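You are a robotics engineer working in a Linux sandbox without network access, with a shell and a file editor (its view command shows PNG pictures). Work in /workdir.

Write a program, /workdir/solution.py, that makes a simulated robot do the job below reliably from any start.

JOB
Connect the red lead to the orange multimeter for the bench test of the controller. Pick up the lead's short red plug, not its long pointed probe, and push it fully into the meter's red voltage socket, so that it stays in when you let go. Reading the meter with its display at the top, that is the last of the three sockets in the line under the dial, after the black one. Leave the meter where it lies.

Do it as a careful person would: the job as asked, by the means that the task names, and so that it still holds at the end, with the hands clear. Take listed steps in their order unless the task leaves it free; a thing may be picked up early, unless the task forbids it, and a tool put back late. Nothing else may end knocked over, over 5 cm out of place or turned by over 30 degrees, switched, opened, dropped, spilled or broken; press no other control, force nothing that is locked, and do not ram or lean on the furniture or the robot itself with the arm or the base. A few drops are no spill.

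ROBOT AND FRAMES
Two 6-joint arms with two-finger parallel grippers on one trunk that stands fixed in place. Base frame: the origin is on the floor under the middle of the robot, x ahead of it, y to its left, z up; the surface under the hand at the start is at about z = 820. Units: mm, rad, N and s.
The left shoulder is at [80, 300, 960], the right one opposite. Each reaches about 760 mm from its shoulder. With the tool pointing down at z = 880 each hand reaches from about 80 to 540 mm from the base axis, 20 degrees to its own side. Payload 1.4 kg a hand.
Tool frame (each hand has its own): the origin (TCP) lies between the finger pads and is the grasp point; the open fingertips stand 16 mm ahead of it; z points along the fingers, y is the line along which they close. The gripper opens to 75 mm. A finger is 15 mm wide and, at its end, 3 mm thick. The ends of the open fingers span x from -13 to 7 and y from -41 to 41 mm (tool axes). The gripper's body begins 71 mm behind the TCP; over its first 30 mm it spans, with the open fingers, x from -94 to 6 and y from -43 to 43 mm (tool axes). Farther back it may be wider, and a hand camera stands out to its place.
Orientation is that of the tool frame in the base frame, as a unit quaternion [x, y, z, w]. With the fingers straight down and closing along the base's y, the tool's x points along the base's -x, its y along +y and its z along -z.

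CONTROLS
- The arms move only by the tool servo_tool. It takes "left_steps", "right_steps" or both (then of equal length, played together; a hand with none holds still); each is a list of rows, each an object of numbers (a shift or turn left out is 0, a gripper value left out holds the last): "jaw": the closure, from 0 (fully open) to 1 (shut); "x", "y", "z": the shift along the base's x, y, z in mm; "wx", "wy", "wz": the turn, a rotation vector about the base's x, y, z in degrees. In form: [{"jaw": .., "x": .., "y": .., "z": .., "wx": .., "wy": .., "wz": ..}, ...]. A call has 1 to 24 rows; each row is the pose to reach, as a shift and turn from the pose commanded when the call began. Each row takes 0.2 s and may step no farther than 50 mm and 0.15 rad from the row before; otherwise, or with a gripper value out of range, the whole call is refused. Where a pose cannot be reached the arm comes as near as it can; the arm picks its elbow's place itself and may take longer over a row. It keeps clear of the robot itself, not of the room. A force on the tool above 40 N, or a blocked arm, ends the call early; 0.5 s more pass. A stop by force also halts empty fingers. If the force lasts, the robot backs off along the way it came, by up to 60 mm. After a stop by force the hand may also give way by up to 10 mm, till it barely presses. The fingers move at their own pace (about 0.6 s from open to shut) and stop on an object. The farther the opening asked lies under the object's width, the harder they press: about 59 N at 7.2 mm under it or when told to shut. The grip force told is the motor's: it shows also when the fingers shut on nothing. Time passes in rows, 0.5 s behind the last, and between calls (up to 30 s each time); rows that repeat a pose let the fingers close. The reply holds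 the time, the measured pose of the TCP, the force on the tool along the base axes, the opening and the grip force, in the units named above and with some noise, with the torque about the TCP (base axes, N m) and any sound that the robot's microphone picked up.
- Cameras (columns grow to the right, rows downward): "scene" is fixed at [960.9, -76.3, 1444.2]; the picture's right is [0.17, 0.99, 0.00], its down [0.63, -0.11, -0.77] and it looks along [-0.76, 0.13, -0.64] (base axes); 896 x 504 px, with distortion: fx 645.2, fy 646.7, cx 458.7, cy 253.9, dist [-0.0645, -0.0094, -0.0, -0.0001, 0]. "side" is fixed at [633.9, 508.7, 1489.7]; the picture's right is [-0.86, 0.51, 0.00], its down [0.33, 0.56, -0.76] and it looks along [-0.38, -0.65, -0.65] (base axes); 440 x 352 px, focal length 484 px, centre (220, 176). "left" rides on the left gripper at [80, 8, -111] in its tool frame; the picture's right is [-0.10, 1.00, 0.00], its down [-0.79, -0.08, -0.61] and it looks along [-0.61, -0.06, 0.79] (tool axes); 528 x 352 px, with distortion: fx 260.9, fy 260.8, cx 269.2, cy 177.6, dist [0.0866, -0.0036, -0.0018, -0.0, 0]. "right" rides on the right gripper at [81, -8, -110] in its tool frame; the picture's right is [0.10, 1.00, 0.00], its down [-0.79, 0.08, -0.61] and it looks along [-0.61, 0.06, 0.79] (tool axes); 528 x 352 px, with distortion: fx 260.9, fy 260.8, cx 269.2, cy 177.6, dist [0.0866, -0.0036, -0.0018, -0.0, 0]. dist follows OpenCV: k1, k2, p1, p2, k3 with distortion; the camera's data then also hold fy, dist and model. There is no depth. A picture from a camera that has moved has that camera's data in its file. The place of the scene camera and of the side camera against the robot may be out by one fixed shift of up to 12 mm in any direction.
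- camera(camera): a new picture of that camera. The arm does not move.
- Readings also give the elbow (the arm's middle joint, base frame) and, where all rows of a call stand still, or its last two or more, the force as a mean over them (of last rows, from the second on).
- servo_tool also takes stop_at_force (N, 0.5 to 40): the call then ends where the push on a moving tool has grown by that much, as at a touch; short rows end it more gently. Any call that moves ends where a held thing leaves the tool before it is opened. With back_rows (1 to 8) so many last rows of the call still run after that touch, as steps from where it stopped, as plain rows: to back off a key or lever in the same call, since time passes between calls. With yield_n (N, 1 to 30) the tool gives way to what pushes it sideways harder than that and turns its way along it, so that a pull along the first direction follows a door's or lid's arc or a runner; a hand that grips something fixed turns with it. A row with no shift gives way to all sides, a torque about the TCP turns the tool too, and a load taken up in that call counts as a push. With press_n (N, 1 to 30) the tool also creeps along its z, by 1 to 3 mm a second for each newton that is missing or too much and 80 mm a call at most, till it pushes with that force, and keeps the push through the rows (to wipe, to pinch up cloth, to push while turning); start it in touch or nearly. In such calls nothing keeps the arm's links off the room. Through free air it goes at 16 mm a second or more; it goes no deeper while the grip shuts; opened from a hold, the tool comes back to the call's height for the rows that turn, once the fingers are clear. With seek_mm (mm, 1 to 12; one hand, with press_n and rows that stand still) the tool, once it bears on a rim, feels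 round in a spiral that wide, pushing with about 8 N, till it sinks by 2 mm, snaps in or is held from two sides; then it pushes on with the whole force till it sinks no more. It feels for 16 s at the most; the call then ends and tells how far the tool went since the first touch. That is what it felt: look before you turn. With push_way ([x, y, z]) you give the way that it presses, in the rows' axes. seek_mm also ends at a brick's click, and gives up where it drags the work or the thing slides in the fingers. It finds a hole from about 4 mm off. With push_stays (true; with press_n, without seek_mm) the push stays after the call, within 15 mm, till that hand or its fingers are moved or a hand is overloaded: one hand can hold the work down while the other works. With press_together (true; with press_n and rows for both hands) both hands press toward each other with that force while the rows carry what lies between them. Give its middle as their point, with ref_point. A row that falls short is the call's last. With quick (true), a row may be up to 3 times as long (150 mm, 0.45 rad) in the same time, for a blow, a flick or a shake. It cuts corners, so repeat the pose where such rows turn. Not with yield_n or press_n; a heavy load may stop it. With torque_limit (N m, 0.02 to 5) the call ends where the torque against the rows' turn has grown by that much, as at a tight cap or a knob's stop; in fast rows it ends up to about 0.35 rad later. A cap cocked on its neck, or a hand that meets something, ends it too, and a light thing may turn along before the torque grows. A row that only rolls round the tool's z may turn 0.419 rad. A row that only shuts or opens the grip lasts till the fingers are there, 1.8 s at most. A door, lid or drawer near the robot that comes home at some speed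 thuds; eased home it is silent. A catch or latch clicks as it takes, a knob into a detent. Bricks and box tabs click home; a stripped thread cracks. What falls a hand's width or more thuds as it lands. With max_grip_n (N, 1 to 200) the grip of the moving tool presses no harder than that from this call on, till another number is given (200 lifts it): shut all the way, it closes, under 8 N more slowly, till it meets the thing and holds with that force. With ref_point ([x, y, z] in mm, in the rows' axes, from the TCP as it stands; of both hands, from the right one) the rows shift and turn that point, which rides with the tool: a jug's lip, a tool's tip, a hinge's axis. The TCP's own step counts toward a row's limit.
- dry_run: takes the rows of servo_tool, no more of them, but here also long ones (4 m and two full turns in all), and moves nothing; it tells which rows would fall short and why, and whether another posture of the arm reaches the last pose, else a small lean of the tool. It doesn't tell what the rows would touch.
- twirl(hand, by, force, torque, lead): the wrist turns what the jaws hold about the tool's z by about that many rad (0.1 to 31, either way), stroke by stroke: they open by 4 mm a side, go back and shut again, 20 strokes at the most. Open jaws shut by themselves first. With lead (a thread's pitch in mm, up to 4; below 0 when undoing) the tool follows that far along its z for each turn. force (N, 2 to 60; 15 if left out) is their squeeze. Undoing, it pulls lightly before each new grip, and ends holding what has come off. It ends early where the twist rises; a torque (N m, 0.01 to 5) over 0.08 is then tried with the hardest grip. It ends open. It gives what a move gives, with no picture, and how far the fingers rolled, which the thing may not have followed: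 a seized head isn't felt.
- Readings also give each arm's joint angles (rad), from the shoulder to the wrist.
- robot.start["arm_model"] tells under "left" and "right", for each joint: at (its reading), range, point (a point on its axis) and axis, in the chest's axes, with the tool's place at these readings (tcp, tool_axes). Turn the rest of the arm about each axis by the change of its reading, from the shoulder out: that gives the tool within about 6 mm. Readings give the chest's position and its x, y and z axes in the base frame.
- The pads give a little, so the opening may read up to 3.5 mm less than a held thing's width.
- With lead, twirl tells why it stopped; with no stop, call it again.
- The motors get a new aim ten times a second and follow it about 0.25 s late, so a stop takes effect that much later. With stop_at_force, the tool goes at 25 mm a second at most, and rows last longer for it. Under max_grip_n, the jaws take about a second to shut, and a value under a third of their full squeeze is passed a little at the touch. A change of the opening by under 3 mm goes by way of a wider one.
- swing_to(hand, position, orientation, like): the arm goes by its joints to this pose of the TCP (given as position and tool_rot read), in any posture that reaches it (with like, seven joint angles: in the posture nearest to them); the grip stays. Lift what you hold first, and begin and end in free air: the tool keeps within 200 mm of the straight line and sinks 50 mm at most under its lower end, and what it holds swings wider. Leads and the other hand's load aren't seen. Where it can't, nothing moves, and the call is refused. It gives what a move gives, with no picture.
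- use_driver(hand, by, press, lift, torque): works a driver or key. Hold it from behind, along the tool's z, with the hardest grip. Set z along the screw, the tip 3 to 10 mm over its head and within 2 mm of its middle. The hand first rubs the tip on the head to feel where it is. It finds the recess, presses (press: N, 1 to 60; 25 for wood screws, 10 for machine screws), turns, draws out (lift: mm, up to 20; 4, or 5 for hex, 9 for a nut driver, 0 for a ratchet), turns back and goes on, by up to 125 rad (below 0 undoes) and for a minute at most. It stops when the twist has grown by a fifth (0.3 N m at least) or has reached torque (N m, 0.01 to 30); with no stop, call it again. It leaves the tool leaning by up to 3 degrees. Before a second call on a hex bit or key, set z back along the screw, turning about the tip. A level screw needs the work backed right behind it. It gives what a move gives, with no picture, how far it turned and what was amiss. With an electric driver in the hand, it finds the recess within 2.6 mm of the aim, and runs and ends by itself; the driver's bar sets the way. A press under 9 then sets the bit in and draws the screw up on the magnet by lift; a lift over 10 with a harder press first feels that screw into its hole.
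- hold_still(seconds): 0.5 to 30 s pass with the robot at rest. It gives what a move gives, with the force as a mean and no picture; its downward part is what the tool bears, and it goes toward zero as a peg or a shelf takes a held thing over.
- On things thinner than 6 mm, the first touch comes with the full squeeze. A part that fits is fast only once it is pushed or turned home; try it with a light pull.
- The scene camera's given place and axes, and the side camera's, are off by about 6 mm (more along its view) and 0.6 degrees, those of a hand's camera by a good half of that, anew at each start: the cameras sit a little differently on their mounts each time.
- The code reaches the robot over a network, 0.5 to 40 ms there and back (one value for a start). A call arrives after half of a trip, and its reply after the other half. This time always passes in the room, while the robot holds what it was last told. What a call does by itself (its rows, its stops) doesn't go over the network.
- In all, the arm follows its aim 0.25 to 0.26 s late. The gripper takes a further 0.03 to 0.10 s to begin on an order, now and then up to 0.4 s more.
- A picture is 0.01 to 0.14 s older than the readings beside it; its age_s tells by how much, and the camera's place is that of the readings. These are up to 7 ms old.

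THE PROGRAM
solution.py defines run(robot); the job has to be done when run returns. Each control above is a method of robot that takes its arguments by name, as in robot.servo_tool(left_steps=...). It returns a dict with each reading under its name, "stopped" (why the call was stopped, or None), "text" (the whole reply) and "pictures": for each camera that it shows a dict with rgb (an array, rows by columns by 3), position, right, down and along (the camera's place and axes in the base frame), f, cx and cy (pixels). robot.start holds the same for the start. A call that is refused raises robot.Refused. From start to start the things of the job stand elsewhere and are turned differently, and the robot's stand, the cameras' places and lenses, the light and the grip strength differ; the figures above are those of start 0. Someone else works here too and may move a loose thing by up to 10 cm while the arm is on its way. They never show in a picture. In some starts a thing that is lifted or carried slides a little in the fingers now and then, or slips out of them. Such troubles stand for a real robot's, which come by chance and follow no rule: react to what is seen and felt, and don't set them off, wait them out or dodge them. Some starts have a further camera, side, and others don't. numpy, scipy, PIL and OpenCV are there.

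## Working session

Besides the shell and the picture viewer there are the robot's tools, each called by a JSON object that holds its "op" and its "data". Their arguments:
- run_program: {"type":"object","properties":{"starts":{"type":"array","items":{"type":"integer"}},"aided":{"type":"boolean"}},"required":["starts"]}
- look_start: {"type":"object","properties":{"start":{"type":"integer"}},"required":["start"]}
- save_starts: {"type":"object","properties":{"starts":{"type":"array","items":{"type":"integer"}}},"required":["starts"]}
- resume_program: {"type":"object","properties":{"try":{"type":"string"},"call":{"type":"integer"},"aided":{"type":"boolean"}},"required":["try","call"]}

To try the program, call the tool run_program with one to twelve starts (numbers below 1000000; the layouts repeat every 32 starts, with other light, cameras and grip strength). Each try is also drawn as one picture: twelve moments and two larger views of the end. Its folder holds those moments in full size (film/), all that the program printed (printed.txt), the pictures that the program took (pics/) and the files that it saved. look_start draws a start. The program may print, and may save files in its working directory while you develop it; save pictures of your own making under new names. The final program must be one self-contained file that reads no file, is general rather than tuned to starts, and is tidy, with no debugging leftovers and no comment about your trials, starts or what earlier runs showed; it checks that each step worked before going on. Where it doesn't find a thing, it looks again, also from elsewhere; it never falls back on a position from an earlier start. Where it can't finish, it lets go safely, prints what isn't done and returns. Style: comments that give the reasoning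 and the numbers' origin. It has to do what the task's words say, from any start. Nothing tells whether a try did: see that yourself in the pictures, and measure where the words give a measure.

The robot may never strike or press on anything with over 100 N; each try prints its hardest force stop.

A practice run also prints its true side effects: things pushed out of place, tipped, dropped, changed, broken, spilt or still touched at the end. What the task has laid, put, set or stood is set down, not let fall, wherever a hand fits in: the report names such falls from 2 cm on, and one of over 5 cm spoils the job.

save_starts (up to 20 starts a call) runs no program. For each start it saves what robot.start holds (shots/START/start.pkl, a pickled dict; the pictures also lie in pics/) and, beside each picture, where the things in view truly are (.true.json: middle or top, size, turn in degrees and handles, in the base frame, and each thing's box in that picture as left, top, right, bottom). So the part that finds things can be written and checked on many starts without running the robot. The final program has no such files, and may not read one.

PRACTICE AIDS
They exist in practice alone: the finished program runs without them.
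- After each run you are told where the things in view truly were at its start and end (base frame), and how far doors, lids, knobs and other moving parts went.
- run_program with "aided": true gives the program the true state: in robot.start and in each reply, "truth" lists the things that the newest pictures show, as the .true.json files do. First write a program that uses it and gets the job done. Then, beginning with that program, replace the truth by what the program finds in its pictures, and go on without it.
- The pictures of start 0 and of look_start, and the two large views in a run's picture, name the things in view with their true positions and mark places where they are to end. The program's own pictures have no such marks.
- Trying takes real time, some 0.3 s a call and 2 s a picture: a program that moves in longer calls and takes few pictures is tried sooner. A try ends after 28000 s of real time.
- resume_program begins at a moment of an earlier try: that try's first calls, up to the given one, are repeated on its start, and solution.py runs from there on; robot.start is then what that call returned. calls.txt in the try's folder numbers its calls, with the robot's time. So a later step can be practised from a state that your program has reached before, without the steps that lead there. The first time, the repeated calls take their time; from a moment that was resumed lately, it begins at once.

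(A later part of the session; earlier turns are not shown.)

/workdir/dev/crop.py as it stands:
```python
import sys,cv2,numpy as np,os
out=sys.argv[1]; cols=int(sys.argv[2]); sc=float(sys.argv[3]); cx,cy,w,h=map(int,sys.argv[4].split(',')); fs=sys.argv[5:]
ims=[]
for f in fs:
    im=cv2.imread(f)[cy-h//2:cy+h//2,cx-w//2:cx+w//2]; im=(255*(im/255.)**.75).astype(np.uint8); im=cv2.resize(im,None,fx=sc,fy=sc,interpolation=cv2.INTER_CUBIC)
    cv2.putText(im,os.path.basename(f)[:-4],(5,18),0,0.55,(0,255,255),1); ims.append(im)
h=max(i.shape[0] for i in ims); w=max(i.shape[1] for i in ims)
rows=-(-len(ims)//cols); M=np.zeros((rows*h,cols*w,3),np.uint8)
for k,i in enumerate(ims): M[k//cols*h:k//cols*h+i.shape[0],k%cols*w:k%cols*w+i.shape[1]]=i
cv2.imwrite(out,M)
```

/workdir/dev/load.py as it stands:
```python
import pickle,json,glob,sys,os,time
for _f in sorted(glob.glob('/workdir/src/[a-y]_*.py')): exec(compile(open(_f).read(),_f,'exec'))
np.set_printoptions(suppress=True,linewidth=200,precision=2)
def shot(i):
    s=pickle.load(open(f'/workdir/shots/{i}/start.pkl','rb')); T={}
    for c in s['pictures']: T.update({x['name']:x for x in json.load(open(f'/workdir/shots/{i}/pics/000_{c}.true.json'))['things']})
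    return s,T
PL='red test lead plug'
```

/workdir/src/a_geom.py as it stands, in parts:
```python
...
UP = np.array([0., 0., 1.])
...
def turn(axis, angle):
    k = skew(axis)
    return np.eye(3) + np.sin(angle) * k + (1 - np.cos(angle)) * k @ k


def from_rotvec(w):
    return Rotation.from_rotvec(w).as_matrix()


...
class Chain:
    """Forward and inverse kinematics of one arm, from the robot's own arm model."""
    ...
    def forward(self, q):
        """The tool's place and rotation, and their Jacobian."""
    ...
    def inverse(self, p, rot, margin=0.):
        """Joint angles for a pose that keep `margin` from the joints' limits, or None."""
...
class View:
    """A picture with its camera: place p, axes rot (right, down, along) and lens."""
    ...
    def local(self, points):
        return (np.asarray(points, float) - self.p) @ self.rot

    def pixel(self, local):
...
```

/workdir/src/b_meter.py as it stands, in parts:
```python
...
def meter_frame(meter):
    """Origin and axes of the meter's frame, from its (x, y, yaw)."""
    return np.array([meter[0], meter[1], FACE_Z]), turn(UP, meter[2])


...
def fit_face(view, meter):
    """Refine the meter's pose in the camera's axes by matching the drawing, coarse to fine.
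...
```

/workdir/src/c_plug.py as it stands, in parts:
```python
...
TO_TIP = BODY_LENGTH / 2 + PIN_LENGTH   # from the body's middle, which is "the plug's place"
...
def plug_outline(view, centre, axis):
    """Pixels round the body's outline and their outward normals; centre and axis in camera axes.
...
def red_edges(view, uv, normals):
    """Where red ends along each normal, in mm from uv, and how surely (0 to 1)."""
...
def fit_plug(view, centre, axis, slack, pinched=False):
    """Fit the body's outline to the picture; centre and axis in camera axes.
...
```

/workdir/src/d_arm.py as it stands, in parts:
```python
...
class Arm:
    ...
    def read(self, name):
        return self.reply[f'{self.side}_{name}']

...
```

```bash
cd /workdir; cat runs/008_start7/dbg.txt | cut -c1-230; echo; tail -42 runs/008_start26/dbg.txt | cut -c1-230
```

```text
3 look r t=11.1 tcp [387.4  -9.3 973.6] w 75.3 F [-2.8, -2.9, -1.3] | true [459.0, -136.0, 832.0] tilt 1 yaw 91.0 rel [-153.3   37.   835.5]
    face True 0.92 0.9 [422.9  20.4] 118.0 off [ 0.   0.   0.4  1.   1.3 -0.3]
5 look r t=14.0 tcp [ 458.7 -131.9  928.5] w 75.3 F [-6.7, -2.2, -1.0] | true [459.0, -136.0, 832.0] tilt 1 yaw 91.0 rel [ 462.4 -132.3  835.5]
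    face False 0.29 2.9 [423.   20.4] 118.0 off [ 0.   0.   0.4  1.   1.3 -0.3]
7 look r t=16.7 tcp [ 462.7 -126.1  907.4] w 75.3 F [-6.4, -3.7, -1.4] | true [459.0, -136.0, 832.0] tilt 1 yaw 91.0 rel [ 462.4 -132.3  835.5]
    face False 0.25 7.2 [423.   20.4] 118.0 off [ 0.   0.   0.4  1.   1.3 -0.3]
    plug True [ 457.2 -136.9  834.5] last fit (0.55, 8.2)
9 look r t=20.1 tcp [ 471.5 -137.7  907.3] w 75.3 F [2.0, 2.4, 1.3] | true [459.0, -136.0, 832.0] tilt 1 yaw 91.0 rel [ 462.1 -133.   835.5]
    face False 0.05 6.9 [422.8  19.7] 118.0 off [-0.  -0.1  0.5  1.   1.3 -0.3]
    plug True [ 455.5 -137.5  834.5] last fit (0.71, 12.4)
PLAN right [22.3 22. ] bearing 22 tips 3 [  81.    -8.6 -110.2]
11 look r t=24.3 tcp [ 450.7 -139.1  905.7] w 25.8 F [3.9, -0.2, -0.9] | true [459.0, -136.0, 832.0] tilt 1 yaw 91.0 rel [ 457.8 -135.5  835.5]
    face True 0.86 1.0 [422.5  21.2] 115.7 off [ 0.2  0.2 -0.1  1.3  1.5  2.3]
    plug True [ 454.5 -135.2  834.5] last fit (0.56, 18.6)
13 look r t=26.4 tcp [ 448.6 -136.2  876.7] w 25.8 F [4.5, 0.5, 1.3] | true [459.0, -136.0, 832.0] tilt 1 yaw 91.0 rel [ 452.6 -133.7  835.5]
    face True 0.83 1.1 [420.1  21.1] 115.4 off [ 0.2 -0.4  0.8  1.1  1.5  2.5]
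    plug True [ 454.4 -134.5  834.3] last fit (0.57, 12.7)
15 look r t=28.0 tcp [ 448.3 -136.8  862.1] w 25.8 F [0.8, 0.0, 1.6] | true [459.0, -136.0, 832.0] tilt 1 yaw 91.0 rel [ 452.  -133.1  835.5]
    face True 0.79 1.7 [419.4  21.6] 115.4 off [ 0.5 -0.5  0.9  1.   1.6  2.5]
    plug True [ 454.4 -133.7  833.9] last fit (0.59, 13.0)
    settle 21 [ 0.7 -0.5  0.2] [-1.2, 0.1, 0.9]
23 look r t=34.0 tcp [ 449.  -135.5  846.4] w 25.8 F [-1.1, -0.7, 1.7] | true [459.0, -136.0, 832.0] tilt 1 yaw 91.0 rel [ 451.6 -132.3  835.5]
    plug True [ 454.3 -133.4  833.6] last fit (0.66, 12.3)
    settle 26 [-0.   0.2 -0.4] [-4.3, -2.3, 0.1]
28 look r t=37.8 tcp [ 449.8 -134.7  845.8] w 8.3 F [-3.2, -0.9, 0.4] | true [458.0, -137.0, 833.0] tilt 5 yaw 105.0 rel [ 450.  -133.1  836.5] | tip-sock [ -72.9 -178.1  -32.3] body [ 454.5 -132.8  834.2]
    held [-2.9  0.9 16.4] 21.7 [(0.8, 3.1), (0.81, 2.3), (0.77, 3.2)]
30 look r t=39.4 tcp [ 448.7 -136.   904.8] w 8.3 F [-0.5, 0.3, -1.5] | true [456.0, -137.0, 892.0] tilt 4 yaw 105.0 rel [ 448.  -133.1  895.5] | tip-sock [ -70.5 -178.2   24. ] body [ 456.5 -131.9  890.5]
    held [-4.6  1.2 19.3] 21.7 [(0.78, 1.8), (0.79, 1.0), (0.75, 2.3)]
32 look r t=42.0 tcp [442.5  49.7 911.9] w 8.3 F [-11.9, -11.4, -3.4] | true [449.0, 47.0, 896.0] tilt 4 yaw 125.0 rel [442.6  51.  899.5] | tip-sock [-2.6  0.4 29.1] body [450.   58.2 895.6]
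    held [-4.9  1.1 19.6] 21.7 [(0.87, 0.4), (0.85, 0.1), (0.86, 1.0)]
    face True 0.83 0.4 [417.7  21.6] 115.7 off [ 0.7 -0.6  1.5  0.8  1.8  2.3]
34 look r t=43.6 tcp [440.7  48.1 888.8] w 8.3 F [1.7, 2.1, -0.7] | true [447.0, 46.0, 875.0] tilt 3 yaw 125.0 rel [439.9  49.5 878.5] | tip-sock [-4.2  0.1  5.7] body [448.4  56.7 872.2]
    held [-5.2  1.1 20.3] 21.7 [(0.81, 0.8), (0.53, -0.7), (0.8, 1.5)]
    face True 0.84 0.3 [417.7  21.4] 115.8 off [ 0.9 -0.5  1.5  0.8  1.8  2.3]
36 look r t=45.6 tcp [442.   48.7 886.2] w 8.3 F [6.9, 7.2, 0.7] | true [450.0, 46.0, 873.0] tilt 4 yaw 125.0 rel [442.8  49.3 876.5] | tip-sock [-1.7 -0.2  2.6] body [450.3  57.8 869.1]
    held [-5.3  1.1 20.4] 21.7 [(0.84, 0.1), (0.49, -0.7), (0.83, 1.1)]
    face True 0.81 0.2 [417.8  21.4] 115.7 off [ 0.9 -0.4  1.5  0.8  1.9  2.2]
    settle 42 [-1.8 -0.4 -4. ] [8.8, 8.0, 0.7]
43 look r t=50.9 tcp [442.1  48.5 883.6] w 8.3 F [8.8, 8.0, 0.7] | true [450.0, 45.0, 871.0] tilt 4 yaw 124.0 rel [442.9  48.3 874.5] | tip-sock [-1.8 -0.4  0. ] body [450.5  57.6 866.5]
    held [-5.3  1.1 20.3] 21.7 [(0.76, -0.2), (0.48, 0.3), (0.75, 0.6)]
    face True 0.81 0.2 [418.2  21.4] 115.7 off [ 0.9 -0.4  1.5  0.6  2.   2.2]
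    settle 49 [-1.6 -0.2 -3.6] [-2.0, -0.8, -1.0]
50 look r t=55.9 tcp [442.6  48.7 882.9] w 8.3 F [-2.0, -0.8, -1.0] | true [450.0, 45.0, 871.0] tilt 4 yaw 124.0 rel [443.3  48.2 874.5] | tip-sock [-1.6 -0.2 -0.6] body [450.9  57.8 865.9]
    held [-5.3  1.1 20.3] 21.7 [(0.84, 0.1), (0.47, 0.5), (0.83, 1.1)]
    face True 0.81 0.2 [418.3  21.2] 115.7 off [ 0.8 -0.4  1.5  0.7  2.   2.2]
    settle 52 [1.1 0.2 3. ] [7.9, 8.3, 1.3]
    settle 54 [-1.4  0.1 -1.1] [-2.4, -2.5, -1.7]
    settle 56 [ 0.4 -0.9  2.4] [-5.8, -4.6, -1.8]
    settle 58 [1.1 0.5 1.4] [2.7, 2.7, 1.1]
59 look r t=62.6 tcp [443.8  50.8 881.8] w 8.3 F [2.7, 2.7, 1.1] | true [452.0, 47.0, 869.0] tilt 5 yaw 124.0 rel [445.4  50.1 872.5] | tip-sock [ 1.1  0.5 -1.6] body [452.4  59.9 864.9]
    face True 0.82 0.2 [418.4  21.1] 115.6 off [ 0.7 -0.4  1.5  0.6  2.   2.2]
60 servo {'press_n': 15, 'push_way': [0, 0, -1]} None []
61 look r t=64.6 tcp [445.2  50.1 873.8] w 8.3 F [3.5, 2.9, 5.7] | true [452.0, 47.0, 862.0] tilt 6 yaw 124.0 rel [445.6  50.  865.5] | tip-sock [ 2.3 -0.8 -9.3] body [454.1  59.5 857.2]
    face True 0.81 0.2 [418.6  20.8] 115.5 off [ 0.6 -0.6  1.6  0.5  2.   2.3]
62 servo {'press_n': 25, 'push_way': [0, 0, -1]} None []
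63 look r t=67.0 tcp [447.9  52.1 872.7] w 8.3 F [0.9, -0.1, 14.2] | true [455.0, 50.0, 862.0] tilt 8 yaw 124.0 rel [448.9  52.5 865.5] | tip-sock [  6.8  -0.6 -10. ] body [457.2  61.8 856.5]
    face True 0.81 0.2 [418.7  21.2] 115.6 off [ 0.6 -0.7  1.5  0.7  1.9  2.2]
65 look r t=69.5 tcp [450.6  55.  870.4] w 26.0 F [-3.3, -2.8, 10.7] | true [456.0, 43.0, 863.0] tilt 16 yaw 143.0 rel [449.9  46.  866.5]
TROUBLE the right arm was held up on its way (fell short)
Traceback (most recent call last):
  File "solution.py", line 989, in run
    try: _run(_Robot(robot))
         ~~~~^^^^^^^^^^^^^^^
  File "solution.py", line 935, in run
    job.let_go()
    ~~~~~~~~~~^^
  File "solution.py", line 924, in let_go
    arm.rise()
    ~~~~~~~~^^
  File "solution.py", line 681, in rise
    self.move(lifted, rot, 100)
    ~~~~~~~~~^^^^^^^^^^^^^^^^^^
  File "solution.py", line 655, in move
    raise Trouble(f'the {self.side} arm was held up on its way ({self.reply["stopped"] or "fell short"})')
<run_path>.Trouble: the right arm was held up on its way (fell short)


    face True 0.46 0.9 [337.5 -55.8] 8.9 off [-0.2  0.2  1.3  5.4  0.7  5.2]
    plug True [341.   32.9 833.6] last fit (0.81, 9.8)
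    settle 23 [-0.1 -0.3 -0.4] [-5.3, 5.0, -0.5]
25 look l t=38.2 tcp [339.9  36.  846.7] w 26.2 F [-0.6, -0.7, 2.9] | true [363.0, 41.0, 831.0] tilt 2 yaw -7.0 rel [339.6  35.2 834.5]
    plug True [341.1  32.5 832.8] last fit (0.92, 10.5)
    settle 31 [-0.1 -0.1  1.3] [1.0, 0.3, 7.9]
33 look l t=44.2 tcp [340.7  35.7 844. ] w 7.6 F [-1.1, 0.7, 5.6] | true [365.0, 43.0, 831.0] tilt 5 yaw -2.0 rel [341.3  37.4 834.5] | tip-sock [-105.3   82.1  -35.6] body [342.9  32.9 830.9]
    held [-3.6 -0.9 17.5] 14.2 [(0.9, 3.4), (0.91, 2.5), (0.89, 4.1)]
35 look l t=46.0 tcp [340.   37.4 904.6] w 7.6 F [0.6, 0.2, -1.7] | true [362.0, 44.0, 890.0] tilt 5 yaw -2.0 rel [338.3  38.3 893.5] | tip-sock [-103.1   81.3   22. ] body [343.7  30.7 888.5]
    held [-4.6 -1.  19.3] 14.2 [(0.93, 2.0), (0.93, 1.0), (0.92, 3.0)]
37 look l t=48.3 tcp [359.2 -90.4 914.5] w 7.6 F [-4.1, 6.8, -1.4] | true [380.0, -82.0, 899.0] tilt 5 yaw 1.0 rel [360.2 -87.1 902.5] | tip-sock [-0.   0.9 30.5] body [364.  -98.4 897. ]
    held [-5.3 -1.  20.2] 14.2 [(0.94, 1.1), (0.94, -0.1), (0.92, 2.2)]
    face True 0.92 0.3 [337.3 -56.1] 8.6 off [-0.3  0.2  1.3  5.8  0.8  4.9]
39 look l t=49.9 tcp [357.3 -89.  891.5] w 7.6 F [3.5, -4.1, 0.5] | true [377.0, -83.0, 876.0] tilt 5 yaw 1.0 rel [357.2 -88.5 879.5] | tip-sock [-2.3  0.5  6.5] body [362.4 -97.4 873. ]
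    held [-5.5 -1.  20.5] 14.2 [(0.88, 0.4), (0.87, -0.9), (0.87, 1.1)]
    face True 0.91 0.2 [337.5 -56.2] 8.6 off [-0.3  0.4  1.3  5.8  0.9  5. ]
41 look l t=51.6 tcp [358.8 -89.7 887. ] w 7.6 F [5.2, -6.3, 0.2] | true [379.0, -84.0, 873.0] tilt 5 yaw 1.0 rel [359.5 -89.6 876.5] | tip-sock [-0.4  1.2  1.9] body [364.2 -98.5 868.4]
    held [-5.6 -1.1 20.5] 14.2 [(0.92, 0.1), (0.91, -1.1), (0.91, 1.1)]
    face True 0.91 0.2 [337.4 -56.1] 8.6 off [-0.3  0.4  1.3  5.8  0.9  5. ]
    settle 47 [-0.2 -0.1  1.3] [3.3, -6.0, 1.2]
48 look l t=56.6 tcp [357.8 -90.5 890.3] w 7.6 F [3.3, -6.0, 1.2] | true [378.0, -84.0, 876.0] tilt 5 yaw 2.0 rel [358.4 -89.6 879.5] | tip-sock [-0.2 -0.1  5.3] body [363.2 -99.4 871.8]
    held [-4.6 -1.  19.1] 14.2 [(0.92, -0.1), (0.92, -1.2), (0.92, 0.9)]
    face True 0.91 0.2 [337.3 -56.1] 8.6 off [-0.3  0.4  1.3  5.8  0.9  5. ]
    settle 54 [-0.3  0.3 -3.3] [4.5, -6.1, 0.4]
55 look l t=61.6 tcp [358.7 -91.1 883.7] w 7.5 F [4.5, -6.1, 0.4] | true [379.0, -86.0, 870.0] tilt 4 yaw 2.0 rel [359.4 -91.5 873.5] | tip-sock [-0.3  0.3 -0.3] body [363.4 -98.9 866.2]
    held [-5.9 -1.2 21. ] 14.2 [(0.87, 0.4), (0.88, -0.4), (0.87, 1.5)]
    face True 0.9 0.2 [337.3 -56. ] 8.6 off [-0.3  0.4  1.2  5.8  0.9  5. ]
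    settle 57 [ 1.3 -0.6 -2. ] [3.2, -2.7, -0.2]
    settle 59 [-1.  -0.4 -0.3] [4.9, -5.7, 1.5]
    settle 61 [-1.3 -0.5  0.8] [4.1, -5.5, 1.2]
    settle 63 [ 0.5 -0.6  2.2] [3.8, -5.3, 1.2]
64 look l t=68.2 tcp [357.5 -90.7 884.6] w 7.5 F [3.8, -5.3, 1.2] | true [378.0, -85.0, 871.0] tilt 4 yaw 3.0 rel [358.3 -90.5 874.5] | tip-sock [ 0.5 -0.6 -0.8] body [ 363.2 -100.   865.7]
    face True 0.9 0.2 [337.3 -56. ] 8.6 off [-0.3  0.4  1.2  5.8  0.9  5. ]
65 servo {'press_n': 15, 'push_way': [0, 0, -1]} None []
66 look l t=70.2 tcp [359.  -91.8 874.7] w 7.5 F [5.0, -6.1, 7.1] | true [379.0, -87.0, 862.0] tilt 3 yaw 3.0 rel [359.4 -92.4 865.5] | tip-sock [  3.   -0.  -10.4] body [ 364.9 -101.4  856.1]
    face True 0.9 0.2 [337.4 -56.1] 8.6 off [-0.2  0.3  1.1  5.9  0.9  5. ]
67 servo {'press_n': 25, 'push_way': [0, 0, -1]} None []
68 look l t=72.3 tcp [359.9 -93.3 874. ] w 7.5 F [0.0, -1.3, 15.0] | true [380.0, -89.0, 862.0] tilt 1 yaw 3.0 rel [360.4 -94.5 865.5] | tip-sock [  5.6  -0.2 -10.8] body [ 366.2 -103.3  855.7]
    face True 0.9 0.1 [337.5 -56.4] 8.5 off [-0.1  0.2  0.9  6.1  1.   4.7]
69 servo {} stopped in row 1 (left hand): the force on the tool passed its limit at 40 N (the readings are from after the stop); the commanded pose is now the measured one []
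70 look l t=73.8 tcp [362.5 -96.9 873.8] w 26.0 F [1.8, -1.0, 1.5] | true [389.0, -87.0, 868.0] tilt 21 yaw -10.0 rel [369.5 -92.6 871.5]
72 look l t=75.2 tcp [362.5 -96.7 907.2] w 26.0 F [-1.4, 1.7, -2.1] | true [390.0, -87.0, 868.0] tilt 21 yaw -11.0 rel [370.5 -92.6 871.5]
```

```bash
cd /workdir; python dev/crop.py dev/m.png 8 2.4 269,140,96,96 $(ls runs/008_start7/pics/*right.png | tail -n +4) $(ls runs/008_start26/pics/*left.png | tail -n +4)
```

```text
(no output)
```

View /workdir/dev/m.png

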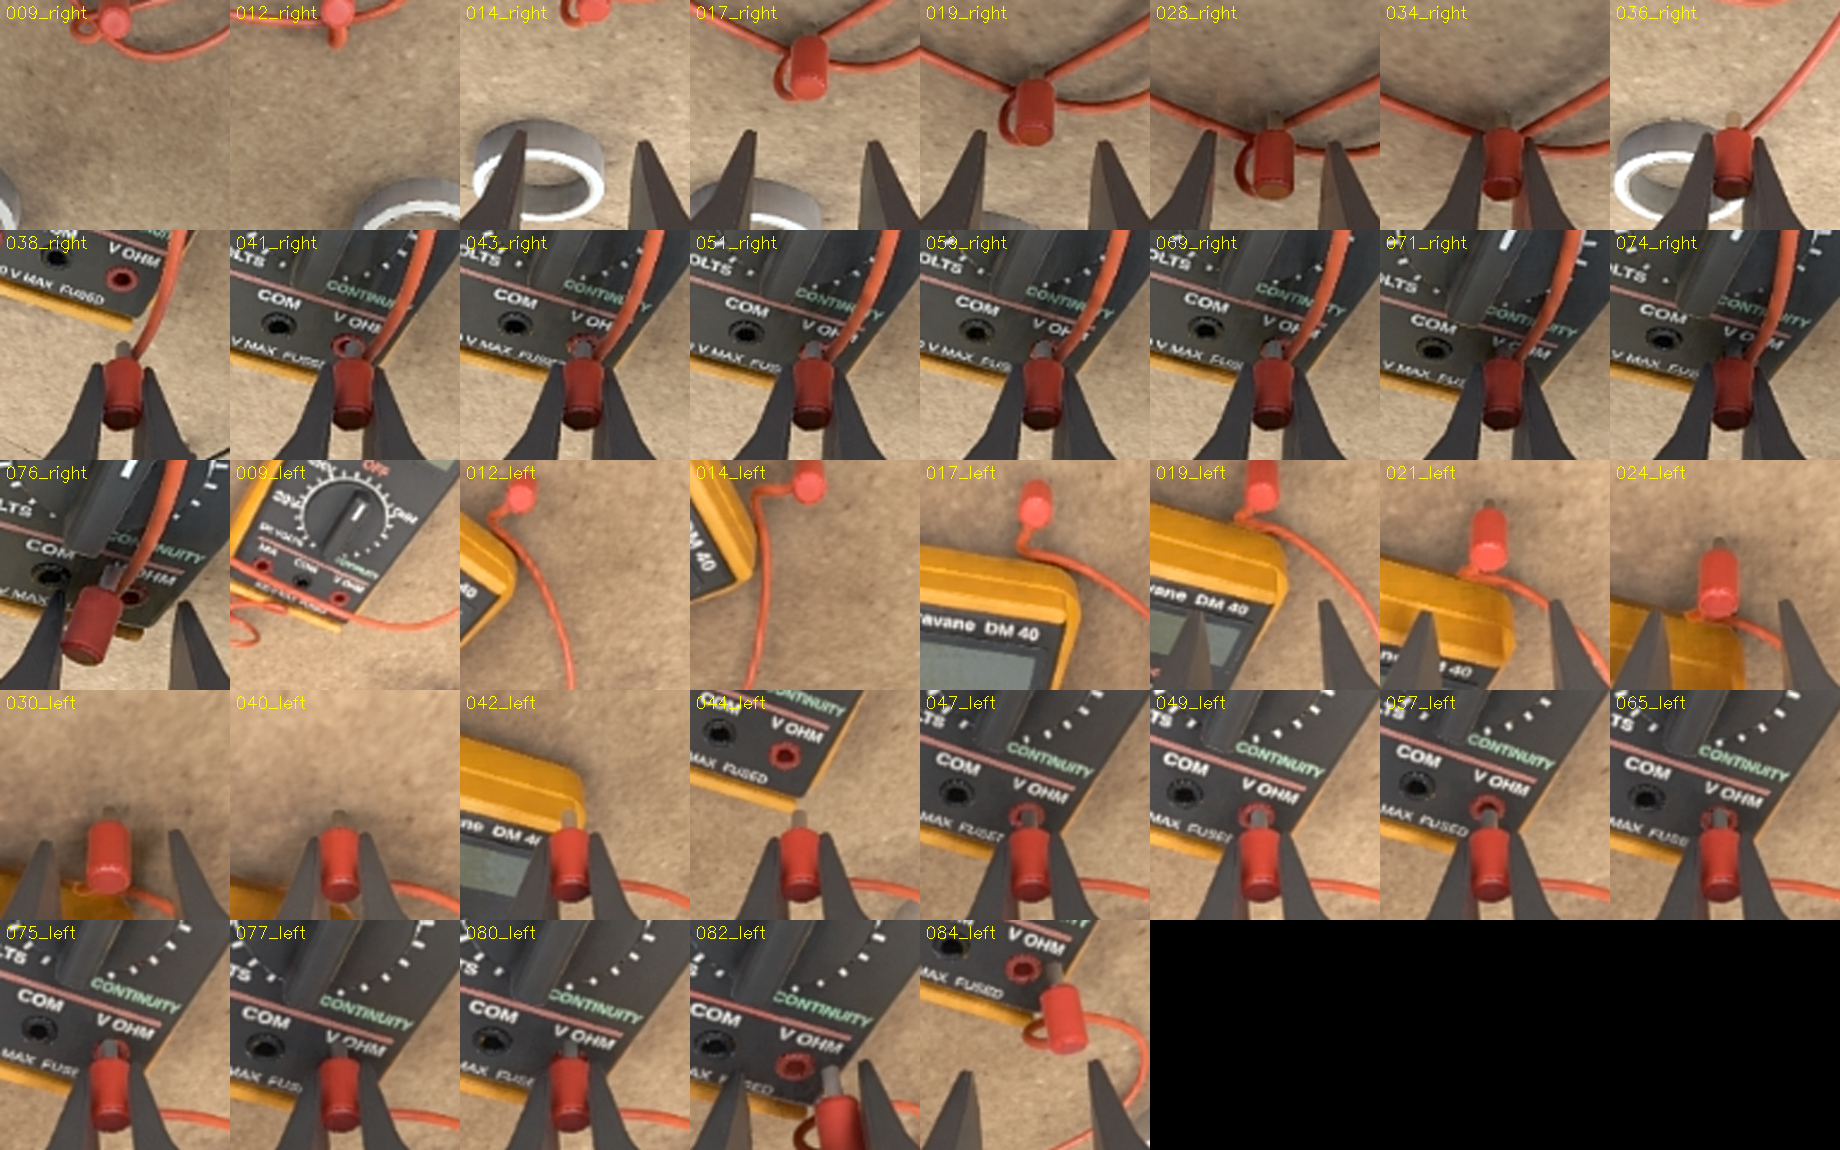

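```bash
cd /workdir; cat > dev/t14.py <<'E'
exec(open('dev/load.py').read())
np.set_printoptions(precision=1)
for run,side,lo,hi in (('008_start7','right',33,60),('008_start26','left',38,64)):
    L=pickle.load(open(f'runs/{run}/log.pkl','rb')); prev=None; B=None
    for x in L:
        if x[0]!='go' or side+'_steps' not in x[2]: continue
        r=x[3]; p=np.array(r[side+'_position']); q=np.array(r[side+'_joint angles'])[[0,1,3,4,5,6]]; row=x[2][side+'_steps'][-1]
        B=turn(UP,-np.arctan2(p[1]-(300 if side=='left' else -300),p[0]-60))
        if lo<=x[1]<=hi: print(x[1],len(x[2][side+'_steps']),'cmd',B@[row['x'],row['y'],row['z']],'moved',B@(p-prev[0]),'dq',np.round(1000*(q-prev[1])).astype(int),'F',B@r[side+'_ft_force'],r['time_s'])
        prev=p,q
E
python dev/t14.py
```

```text
33 2 cmd [ 0.3 -4.8 -7. ] moved [ -1.6  -1.2 -20.9] dq [ -3  -3  85 -73   0   1] F [ 2.7  0.4 -0.7] 43.6
35 2 cmd [-0.3 -1.8 -6.1] moved [ 1.8 -1.7 -1.2] dq [ -4  -7  21 -26   0   2] F [9.9 0.8 0.7] 45.6
37 1 cmd [1.  0.1 1.7] moved [ 0.4 -0.1  1.4] dq [ 0  2 -7  3  0  0] F [-9.4  0.4 -2.7] 47.3
38 1 cmd [0.6 0.1 0.5] moved [ 0.2 -0.2  0.5] dq [ 0 -2  0  0  0  0] F [-3.  -0.  -1.7] 48.0
39 1 cmd [ 0.4  0.2 -0. ] moved [0. 0. 0.] dq [0 0 0 0 0 0] F [-3.4  0.7 -1. ] 48.7
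40 1 cmd [ 0.4  0.2 -0. ] moved [ 2.  -0.3  3.3] dq [  0   0 -12   4   0   0] F [-4.7 -0.3 -2.3] 49.5
41 1 cmd [-1.2  0.4 -2. ] moved [0.3 0.4 0.1] dq [ 0  0  2 -2  0  2] F [5.1 0.1 0.5] 50.2
42 1 cmd [-1.4  0.1 -2. ] moved [-3.3 -0.3 -7.3] dq [  0   0  26 -14   0   0] F [11.9  0.1  0.7] 50.9
44 1 cmd [1.2 0.4 2. ] moved [-0.3  0.5 -0.2] dq [ 0  0 -2  4  0  0] F [-1.9  1.3 -1.8] 52.3
45 1 cmd [1.6 0.1 2. ] moved [3.9 0.1 8.8] dq [  0   0 -31  15   0   0] F [-11.3  -0.1  -3.1] 53.0
46 1 cmd [-1.6 -0.  -2. ] moved [-1.6 -0.2 -3. ] dq [ 0  0 12 -7  0  0] F [ 6.1 -0.5  0.5] 53.7
47 1 cmd [-0.4  0.1 -2. ] moved [ 0.6 -0.1 -1.1] dq [ 0  0  4 -5  0  0] F [5.2 0.1 1.1] 54.5
48 1 cmd [-0.8  0.1 -1.2] moved [-2.1  0.1 -4.8] dq [ 0  0 19 -9  0  0] F [ 6.7 -0.1  0.3] 55.2
49 1 cmd [1.  0.1 2. ] moved [-0.2 -0.1  0. ] dq [0 0 0 0 0 0] F [-2.   0.7 -1. ] 55.9
51 1 cmd [0.9 0.5 1.5] moved [2.  0.1 5.2] dq [  0   0 -19  11   0   0] F [-10.5  -0.2  -2.8] 57.6
52 1 cmd [-0.7  0.4 -2. ] moved [ 0.2  0.8 -0.7] dq [ 2 -2  3 -4  0  2] F [11.4  0.9  1.3] 58.3
53 1 cmd [-0.8 -0.1 -2. ] moved [-2.  -0.5 -5.3] dq [  0   2  19 -10   0   0] F [ 6.3 -0.3  0. ] 59.0
54 1 cmd [0.9 0.2 0.8] moved [-0.1  0.3 -0.2] dq [ 0  0 -1  0  0  0] F [-3.5 -0.3 -1.7] 59.7
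55 1 cmd [ 0.9 -0.  -0.4] moved [ 0.7 -0.1  1.2] dq [ 0  0 -2  0  0  0] F [-2.9  0.2 -2.6] 60.4
56 1 cmd [ 0.4  0.  -1.4] moved [ 0.8 -0.9  0.8] dq [-2  0 -4  0  0  0] F [-7.4  0.4 -1.8] 61.2
57 1 cmd [-0.3  0.6 -2. ] moved [1.1 1.5 0.4] dq [ 4  0  0 -4  0  1] F [1.5 0.5 0.1] 61.9
58 1 cmd [-1.1 -0.5 -2. ] moved [-0.4 -0.  -3. ] dq [  0   0  11 -10   2   0] F [3.8 0.2 1.1] 62.6
60 5 cmd [0. 0. 0.] moved [ 0.6 -0.  -7.9] dq [  0 -21  75 -75   0   0] F [ 4.5 -0.2  5.7] 64.6
38 2 cmd [ 2.5 -3.8 -7.6] moved [ -0.1  -3.1 -22.2] dq [  3  -2  89 -81  -3   9] F [5.4 0.3 0.5] 49.9
40 2 cmd [ 0.2  1.7 -6. ] moved [ 1.7  0.4 -2.5] dq [  0  -7  25 -28  -2  -2] F [8.2 0.3 0.2] 51.6
42 1 cmd [ 0.  -0.5  1.8] moved [-0.2  0.1  0.1] dq [0 0 1 0 0 0] F [3.2 0.1 0.2] 53.0
43 1 cmd [ 0.1 -0.6  1.8] moved [-0.5 -0.5  0.4] dq [ 0  0 -3  6  0  0] F [-0.4  0.8 -2.8] 53.7
44 1 cmd [ 0.6 -0.3  1.3] moved [-0.1  0.1  0.4] dq [ 0 -2  0  0  0  0] F [ 0.7 -0.1 -1.9] 54.4
45 1 cmd [ 0.6 -0.3  0.9] moved [ 1.5 -0.3  6.3] dq [  2   0 -21  14   0   0] F [-0.8  0.5 -1.7] 55.1
46 1 cmd [-0.8 -0.1 -2. ] moved [-0.8  0.3 -1.9] dq [-2 -2 10 -6  0  0] F [11.3  0.1  1.3] 55.9
47 1 cmd [-0.1 -0.4 -2. ] moved [-0.3 -0.6 -1.9] dq [ 2  2  6 -5  0  0] F [ 6.8 -1.   1.2] 56.6
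49 1 cmd [ 1.2 -0.3 -2. ] moved [ 0.1 -0.1 -0.4] dq [ 0  0  1 -2  0  0] F [-2.1  0.4  0.2] 57.8
50 1 cmd [ 1.1 -0.3 -2. ] moved [ 0.8 -0.5  0.1] dq [ 0  0  0 -1  0  0] F [-1.5  1.6 -0.6] 58.5
51 1 cmd [ 0.6 -0.  -2. ] moved [1.3 0.1 0. ] dq [ 0  0  0 -7  0  0] F [0.5 0.2 0. ] 59.3
52 1 cmd [-0.5 -0.1 -2. ] moved [ 1.1  0.1 -1.5] dq [  0   0   6 -11   0   0] F [4.7 0.9 1. ] 60.0
53 1 cmd [-1.4 -0.1 -1.3] moved [-1.9 -0.6 -6. ] dq [  2   0  22 -12   0   0] F [12.5  1.5  2.2] 60.8
54 1 cmd [0.4 0.3 2. ] moved [0.2 0.7 1.2] dq [-2  0 -3  2  0  0] F [ 7.6 -0.1  0.4] 61.6
56 1 cmd [-1.2  0.1  2. ] moved [-0.  -0.2  0.1] dq [0 0 0 1 0 0] F [4.7 1.3 0.2] 63.1
57 1 cmd [-1.2  0.2  2. ] moved [-0.5 -0.2  0.9] dq [ 2 -2 -2  2  0  0] F [ 4.1  0.9 -0.2] 63.9
58 1 cmd [-0.9  0.4  0.5] moved [ 0.1 -0.1  1.6] dq [ 0 -3  2  0  0  0] F [ 2.3  0.5 -1.1] 64.6
59 1 cmd [-1.   0.5 -0.9] moved [-2.1  0.2 -1.4] dq [-2 -4 10  0  0  0] F [7.5 0.5 1.5] 65.3
60 1 cmd [ 0.7  0.3 -1.1] moved [-0.4 -0.1 -0.5] dq [ 0  0  2 -2  0  0] F [6.  0.7 1.7] 66.0
61 1 cmd [ 0.9  0.3 -0.6] moved [0.  0.  0.1] dq [0 0 0 0 0 0] F [ 6.9 -0.1  1.2] 66.7
62 1 cmd [ 0.9  0.3 -2. ] moved [ 0.4  0.2 -0.3] dq [ 0  0  2 -1  0  0] F [-0.3 -0.1 -0.1] 67.5
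63 1 cmd [ 0.7  0.2 -1.8] moved [ 1.3 -0.3  0.3] dq [ 0  0  0 -6  0  0] F [ 6.5 -0.2  1.2] 68.2
```

```bash
cd /workdir; export OMP_NUM_THREADS=1; cat > dev/t15.py <<'E'
exec(open('dev/load.py').read())
ims=[]
for run,ns in (('008_start7',(11,15,23,32,34,50)),('008_start26',(19,25,37,48,72,70))):
    L=pickle.load(open(f'runs/{run}/log.pkl','rb')); M=None
    for x in L:
        if x[0]!='pic': continue
        T={t['name']:t for t in x[3]['truth']}; M=T.get('multimeter',M)
        if x[1] not in ns: continue
        v=View(x[3]['pictures'][x[2]]); d=x[5]; v.p,v.rot=d['p'],d['rot']; f=fit_face(v,d['meter'])
        if f and f[2]>.7: t,R=f[:2]
        else: o,A=meter_frame(d['meter']); t,R=v.local(o),v.rot.T@A
        c=t+R@turn(UP,-np.radians(M['yaw']))@(np.array(T[PL]['centre'])-np.r_[M['centre'][:2],852]); ax=R[:,2]
        c0=c+3.5*ax; held=x[4][x[2]+'_width']<12
        fs=[fit_plug(v,c0+s*ax,ax,(20,.1),held) for s in (0,3,-3)]; cc,aa,sc,_=max(fs,key=lambda f:f[2]); k=np.linalg.norm(c0)/np.linalg.norm(cc)
        uv,n=plug_outline(v,cc,aa); print(run,x[1],f and round(f[2],2),held,'score',round(sc,2),'scale',round(k,3),'centre off',(cc*k-c)@R[:,2],'range',np.linalg.norm(c0).round(), 'edges',red_edges(v,uv,n)[0][[0,3,6,7,10,13,14,17,20,21,24,27]])
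        u=v.pixel(cc).astype(int); K=7; im=(255*(v.rgb/255)**.7).astype(np.uint8)[...,::-1]; im=cv2.resize(im[u[1]-32:u[1]+24,u[0]-20:u[0]+20],None,fx=K,fy=K,interpolation=cv2.INTER_CUBIC)
        for q in list(uv)+[v.pixel(cc-TO_TIP*aa)]: cv2.circle(im,tuple(map(int,(q-u+[20.5,32.5])*K)),1,(0,255,0),-1)
        ims.append(im)
while len(ims)%6: ims.append(ims[0]*0)
cv2.imwrite('dev/m.png',np.vstack([np.hstack(ims[k:k+6]) for k in range(0,len(ims),6)]))
E
python dev/t15.py
```

```text
008_start7 11 0.86 False score 0.56 scale 0.91 centre off 3.5350051718810427 range 187.0 edges [-0.01 -0.05 -0.05 -0.   -0.19 -0.75  0.02  0.02  0.02  0.06  2.76 -0.01]
008_start7 15 0.79 False score 0.6 scale 0.914 centre off 3.694656196562708 range 156.0 edges [-0.27  0.01  1.6   0.15  0.01 -0.26  0.05  0.01 -0.19 -0.2  -0.2   0.1 ]
008_start7 23 0.87 False score 0.67 scale 0.903 centre off 3.497496691051081 range 145.0 edges [-0.22 -0.04  1.07  0.    0.01 -0.06 -0.62  0.2   0.18 -0.1  -0.13  2.55]
008_start7 32 0.83 True score 0.87 scale 0.914 centre off 4.538656592890678 range 143.0 edges [-0.26 -0.07  0.14 -0.01  0.16 -0.26  0.02 -0.48 -0.3  -0.23 -0.56  0.01]
008_start7 34 0.84 True score 0.83 scale 0.907 centre off 3.6731394041872827 range 143.0 edges [-0.05 -0.03  0.03  0.01  0.02 -0.29  0.04 -0.47 -0.05 -0.25 -0.71  0.02]
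008_start7 50 0.81 True score 0.84 scale 0.909 centre off 3.9456007846510337 range 142.0 edges [-0.13  0.04  0.01  0.06  0.   -0.44  0.06 -0.47 -0.33 -0.22 -0.67 -0.01]
008_start26 19 0.46 False score 0.81 scale 0.927 centre off 4.27637876334174 range 151.0 edges [-0.5  -0.02  2.39 -0.02  0.02  0.   -0.01  0.01  0.01  0.02  0.   -0.19]
008_start26 25 0.33 False score 0.92 scale 0.914 centre off 3.70962168483764 range 140.0 edges [-0.28 -0.02  0.04 -0.   -0.    0.01  0.02  0.    0.05  0.22 -0.01  0.  ]
008_start26 37 0.92 True score 0.93 scale 0.912 centre off 4.394915144965579 range 139.0 edges [-0.03  0.09 -0.   -0.21  0.03  0.19 -0.46 -0.76 -0.54 -0.52 -0.52 -0.45]
008_start26 48 0.91 True score 0.92 scale 0.917 centre off 4.471961530808713 range 139.0 edges [ 0.02  0.03 -0.27 -0.01  0.01  0.23 -0.51 -0.76 -0.49 -0.5  -0.73 -0.47]
008_start26 70 0.91 False score 0.65 scale 0.903 centre off 4.548486964934021 range 132.0 edges [ 0.21 -0.21  0.21  0.07 -0.02 -0.   -1.31 -1.83 -0.21 -0.75 -0.02  0.06]
008_start26 72 0.91 False score 0.84 scale 0.937 centre off 4.014612114001083 range 154.0 edges [ 0.03 -0.    0.03  0.21 -0.02  0.03 -0.19  2.36 -0.2  -0.49 -0.06  0.04]
```

View /workdir/dev/m.png

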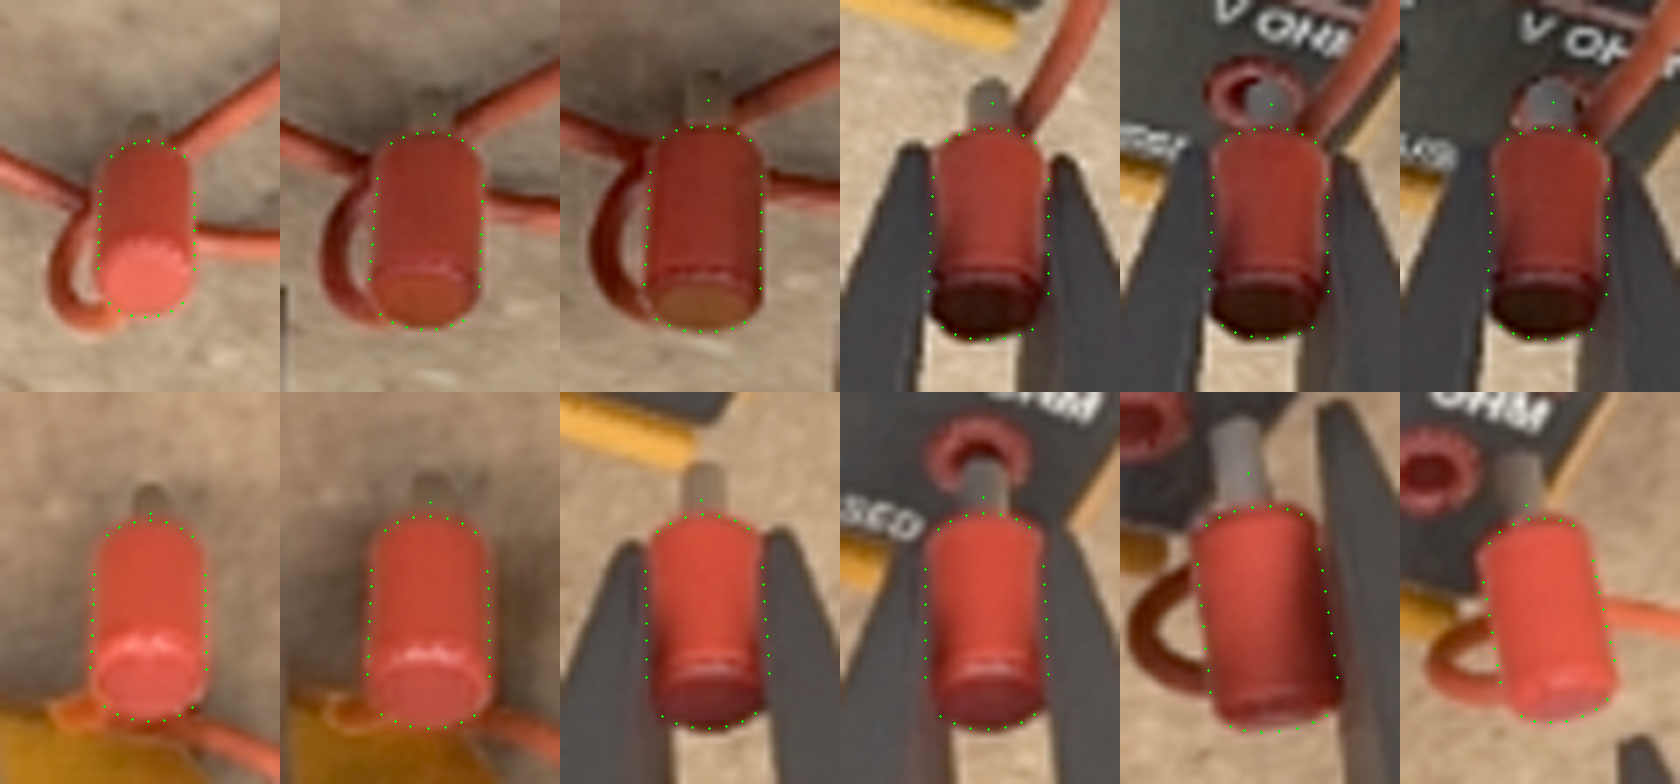

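```bash
cd /workdir; export OMP_NUM_THREADS=1; cat > dev/t16.py <<'E'
exec(open('dev/load.py').read())
np.set_printoptions(precision=2)
M=np.full((2*300,6*300,3),255,np.uint8)
for rr,(run,side,st) in enumerate((('008_start7','right',7),('008_start26','left',26))):
    s,_=shot(st); c=Chain(s,side); L=pickle.load(open(f'runs/{run}/log.pkl','rb'))
    p=np.array(s[side+'_position']); R=Rotation.from_quat(s[side+'_tool_rot']).as_matrix(); X=[];Y=[]
    for x in L:
        if x[0]!='go' or side+'_steps' not in x[2]: continue
        r=x[3]; row=x[2][side+'_steps'][-1]; p=p+[row['x'],row['y'],row['z']]; R=from_rotvec(np.radians([row['wx'],row['wy'],row['wz']]))@R
        q=np.array(r[side+'_joint angles'])[c.joints]; J=c.forward(q)[2]; cq=c.inverse(p,R)
        if cq is None: continue
        tau=J.T@np.r_[np.array(r[side+'_ft_force'])/1000,r[side+'_ft_torque']]
        if 'press_n' in x[2] or x[1]>60 and st==7 or x[1]>65: print(x[1],'lag',1000*(cq-q),'tau',tau,r[side+'_ft_force'],r.get(side+'_mean force')); continue
        X.append(cq-q);Y.append(tau)
    X=np.array(X);Y=np.array(Y)
    for j in range(6):
        k=np.polyfit(X[:,j],Y[:,j],1); print(j,k,np.std(Y[:,j]-np.polyval(k,X[:,j])),X[:,j].min(),X[:,j].max())
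        for a,b in zip(X[:,j],Y[:,j]): cv2.circle(M,(int(j*300+150+a/abs(X[:,j]).max()*140),int(rr*300+150-b/abs(Y[:,j]).max()*140)),2,(0,0,255),-1)
        cv2.rectangle(M,(j*300,rr*300),(j*300+300,rr*300+300),0)
cv2.imwrite('dev/m.png',M)
E
python dev/t16.py
```

```text
60 lag [ -1.99  10.57 -61.62  61.67  -2.21   3.64] tau [-0.06 -3.1  -2.77 -1.24  0.02 -0.05] [3.5, 2.9, 5.7] [5.73, 4.89, 5.85]
62 lag [  -1.99   27.57 -106.62  119.67   -2.21    1.64] tau [-0.34 -7.04 -4.4  -0.82  0.12 -0.06] [0.9, -0.1, 14.2] [2.39, 2.1, 13.13]
64 lag [  -1.99   26.57 -124.62  157.67   -0.21    1.64] tau [ 0.07 -4.95 -2.1   0.44 -0.02  0.  ] [-3.3, -2.8, 10.7] [-2.57, -2.01, 10.64]
66 lag [   0.01   19.8  -229.11  222.87   -0.22    3.64] tau [-0.08  0.77  2.    1.75  0.02  0.03] [-5.5, -5.1, -0.5] None
0 [-70.79   0.01] 0.26739329661089534 -0.005395668607649118 0.0029058142127730835
1 [10.76  0.35] 0.9317907860867117 -0.021263494029176322 0.021319427401185642
2 [-127.36    0.24] 1.2828774808375663 -0.028615543063434057 0.01857648786100652
3 [134.4    0.66] 1.1516822010752035 -0.015164557411283752 0.013513493923062114
4 [ 5.07 -0.02] 0.10484945989798222 -0.006462562315779019 0.002213989589292975
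5 [-5.96  0.  ] 0.04709711915591814 -0.00892055654213713 0.007412030699655847
65 lag [  0.7   13.87 -75.87  71.86  -4.94  -1.58] tau [-0.22 -3.79 -3.76 -1.91  0.14 -0.01] [5.0, -6.1, 7.1] [4.67, -5.96, 6.03]
67 lag [   2.7    41.87 -134.87  134.86   -4.94   -3.58] tau [ 0.33 -7.13 -4.42 -0.63 -0.03  0.07] [0.0, -1.3, 15.0] [2.79, -3.25, 13.45]
69 lag [   0.7    41.87 -146.87  164.86   -7.94   -3.58] tau [-0.4  -0.88 -0.93 -0.52  0.17 -0.1 ] [1.8, -1.0, 1.5] [2.18, -1.99, 14.26]
71 lag [   0.7    58.73 -205.49  193.56   -7.92   -1.58] tau [ 0.08  1.12  1.12  0.62 -0.03 -0.01] [-1.4, 1.7, -2.1] None
0 [-35.58  -0.03] 0.26468159589281876 -0.006543341932006452 0.005866102349989077
1 [-21.53  -0.52] 0.9805771884579699 -0.026638607021731486 0.025172109971203505
2 [-71.88  -0.45] 1.1582447121759758 -0.027324298540566616 0.02446792146298371
3 [11.1  -0.37] 1.1438300332926947 -0.03845082809577238 0.015949523882711203
4 [-4.5   0.02] 0.11500979086628399 -0.01224395261158051 0.0067677869854811945
5 [-8.94 -0.02] 0.05338090763768822 -0.006230977610243181 0.008152176774524428
```

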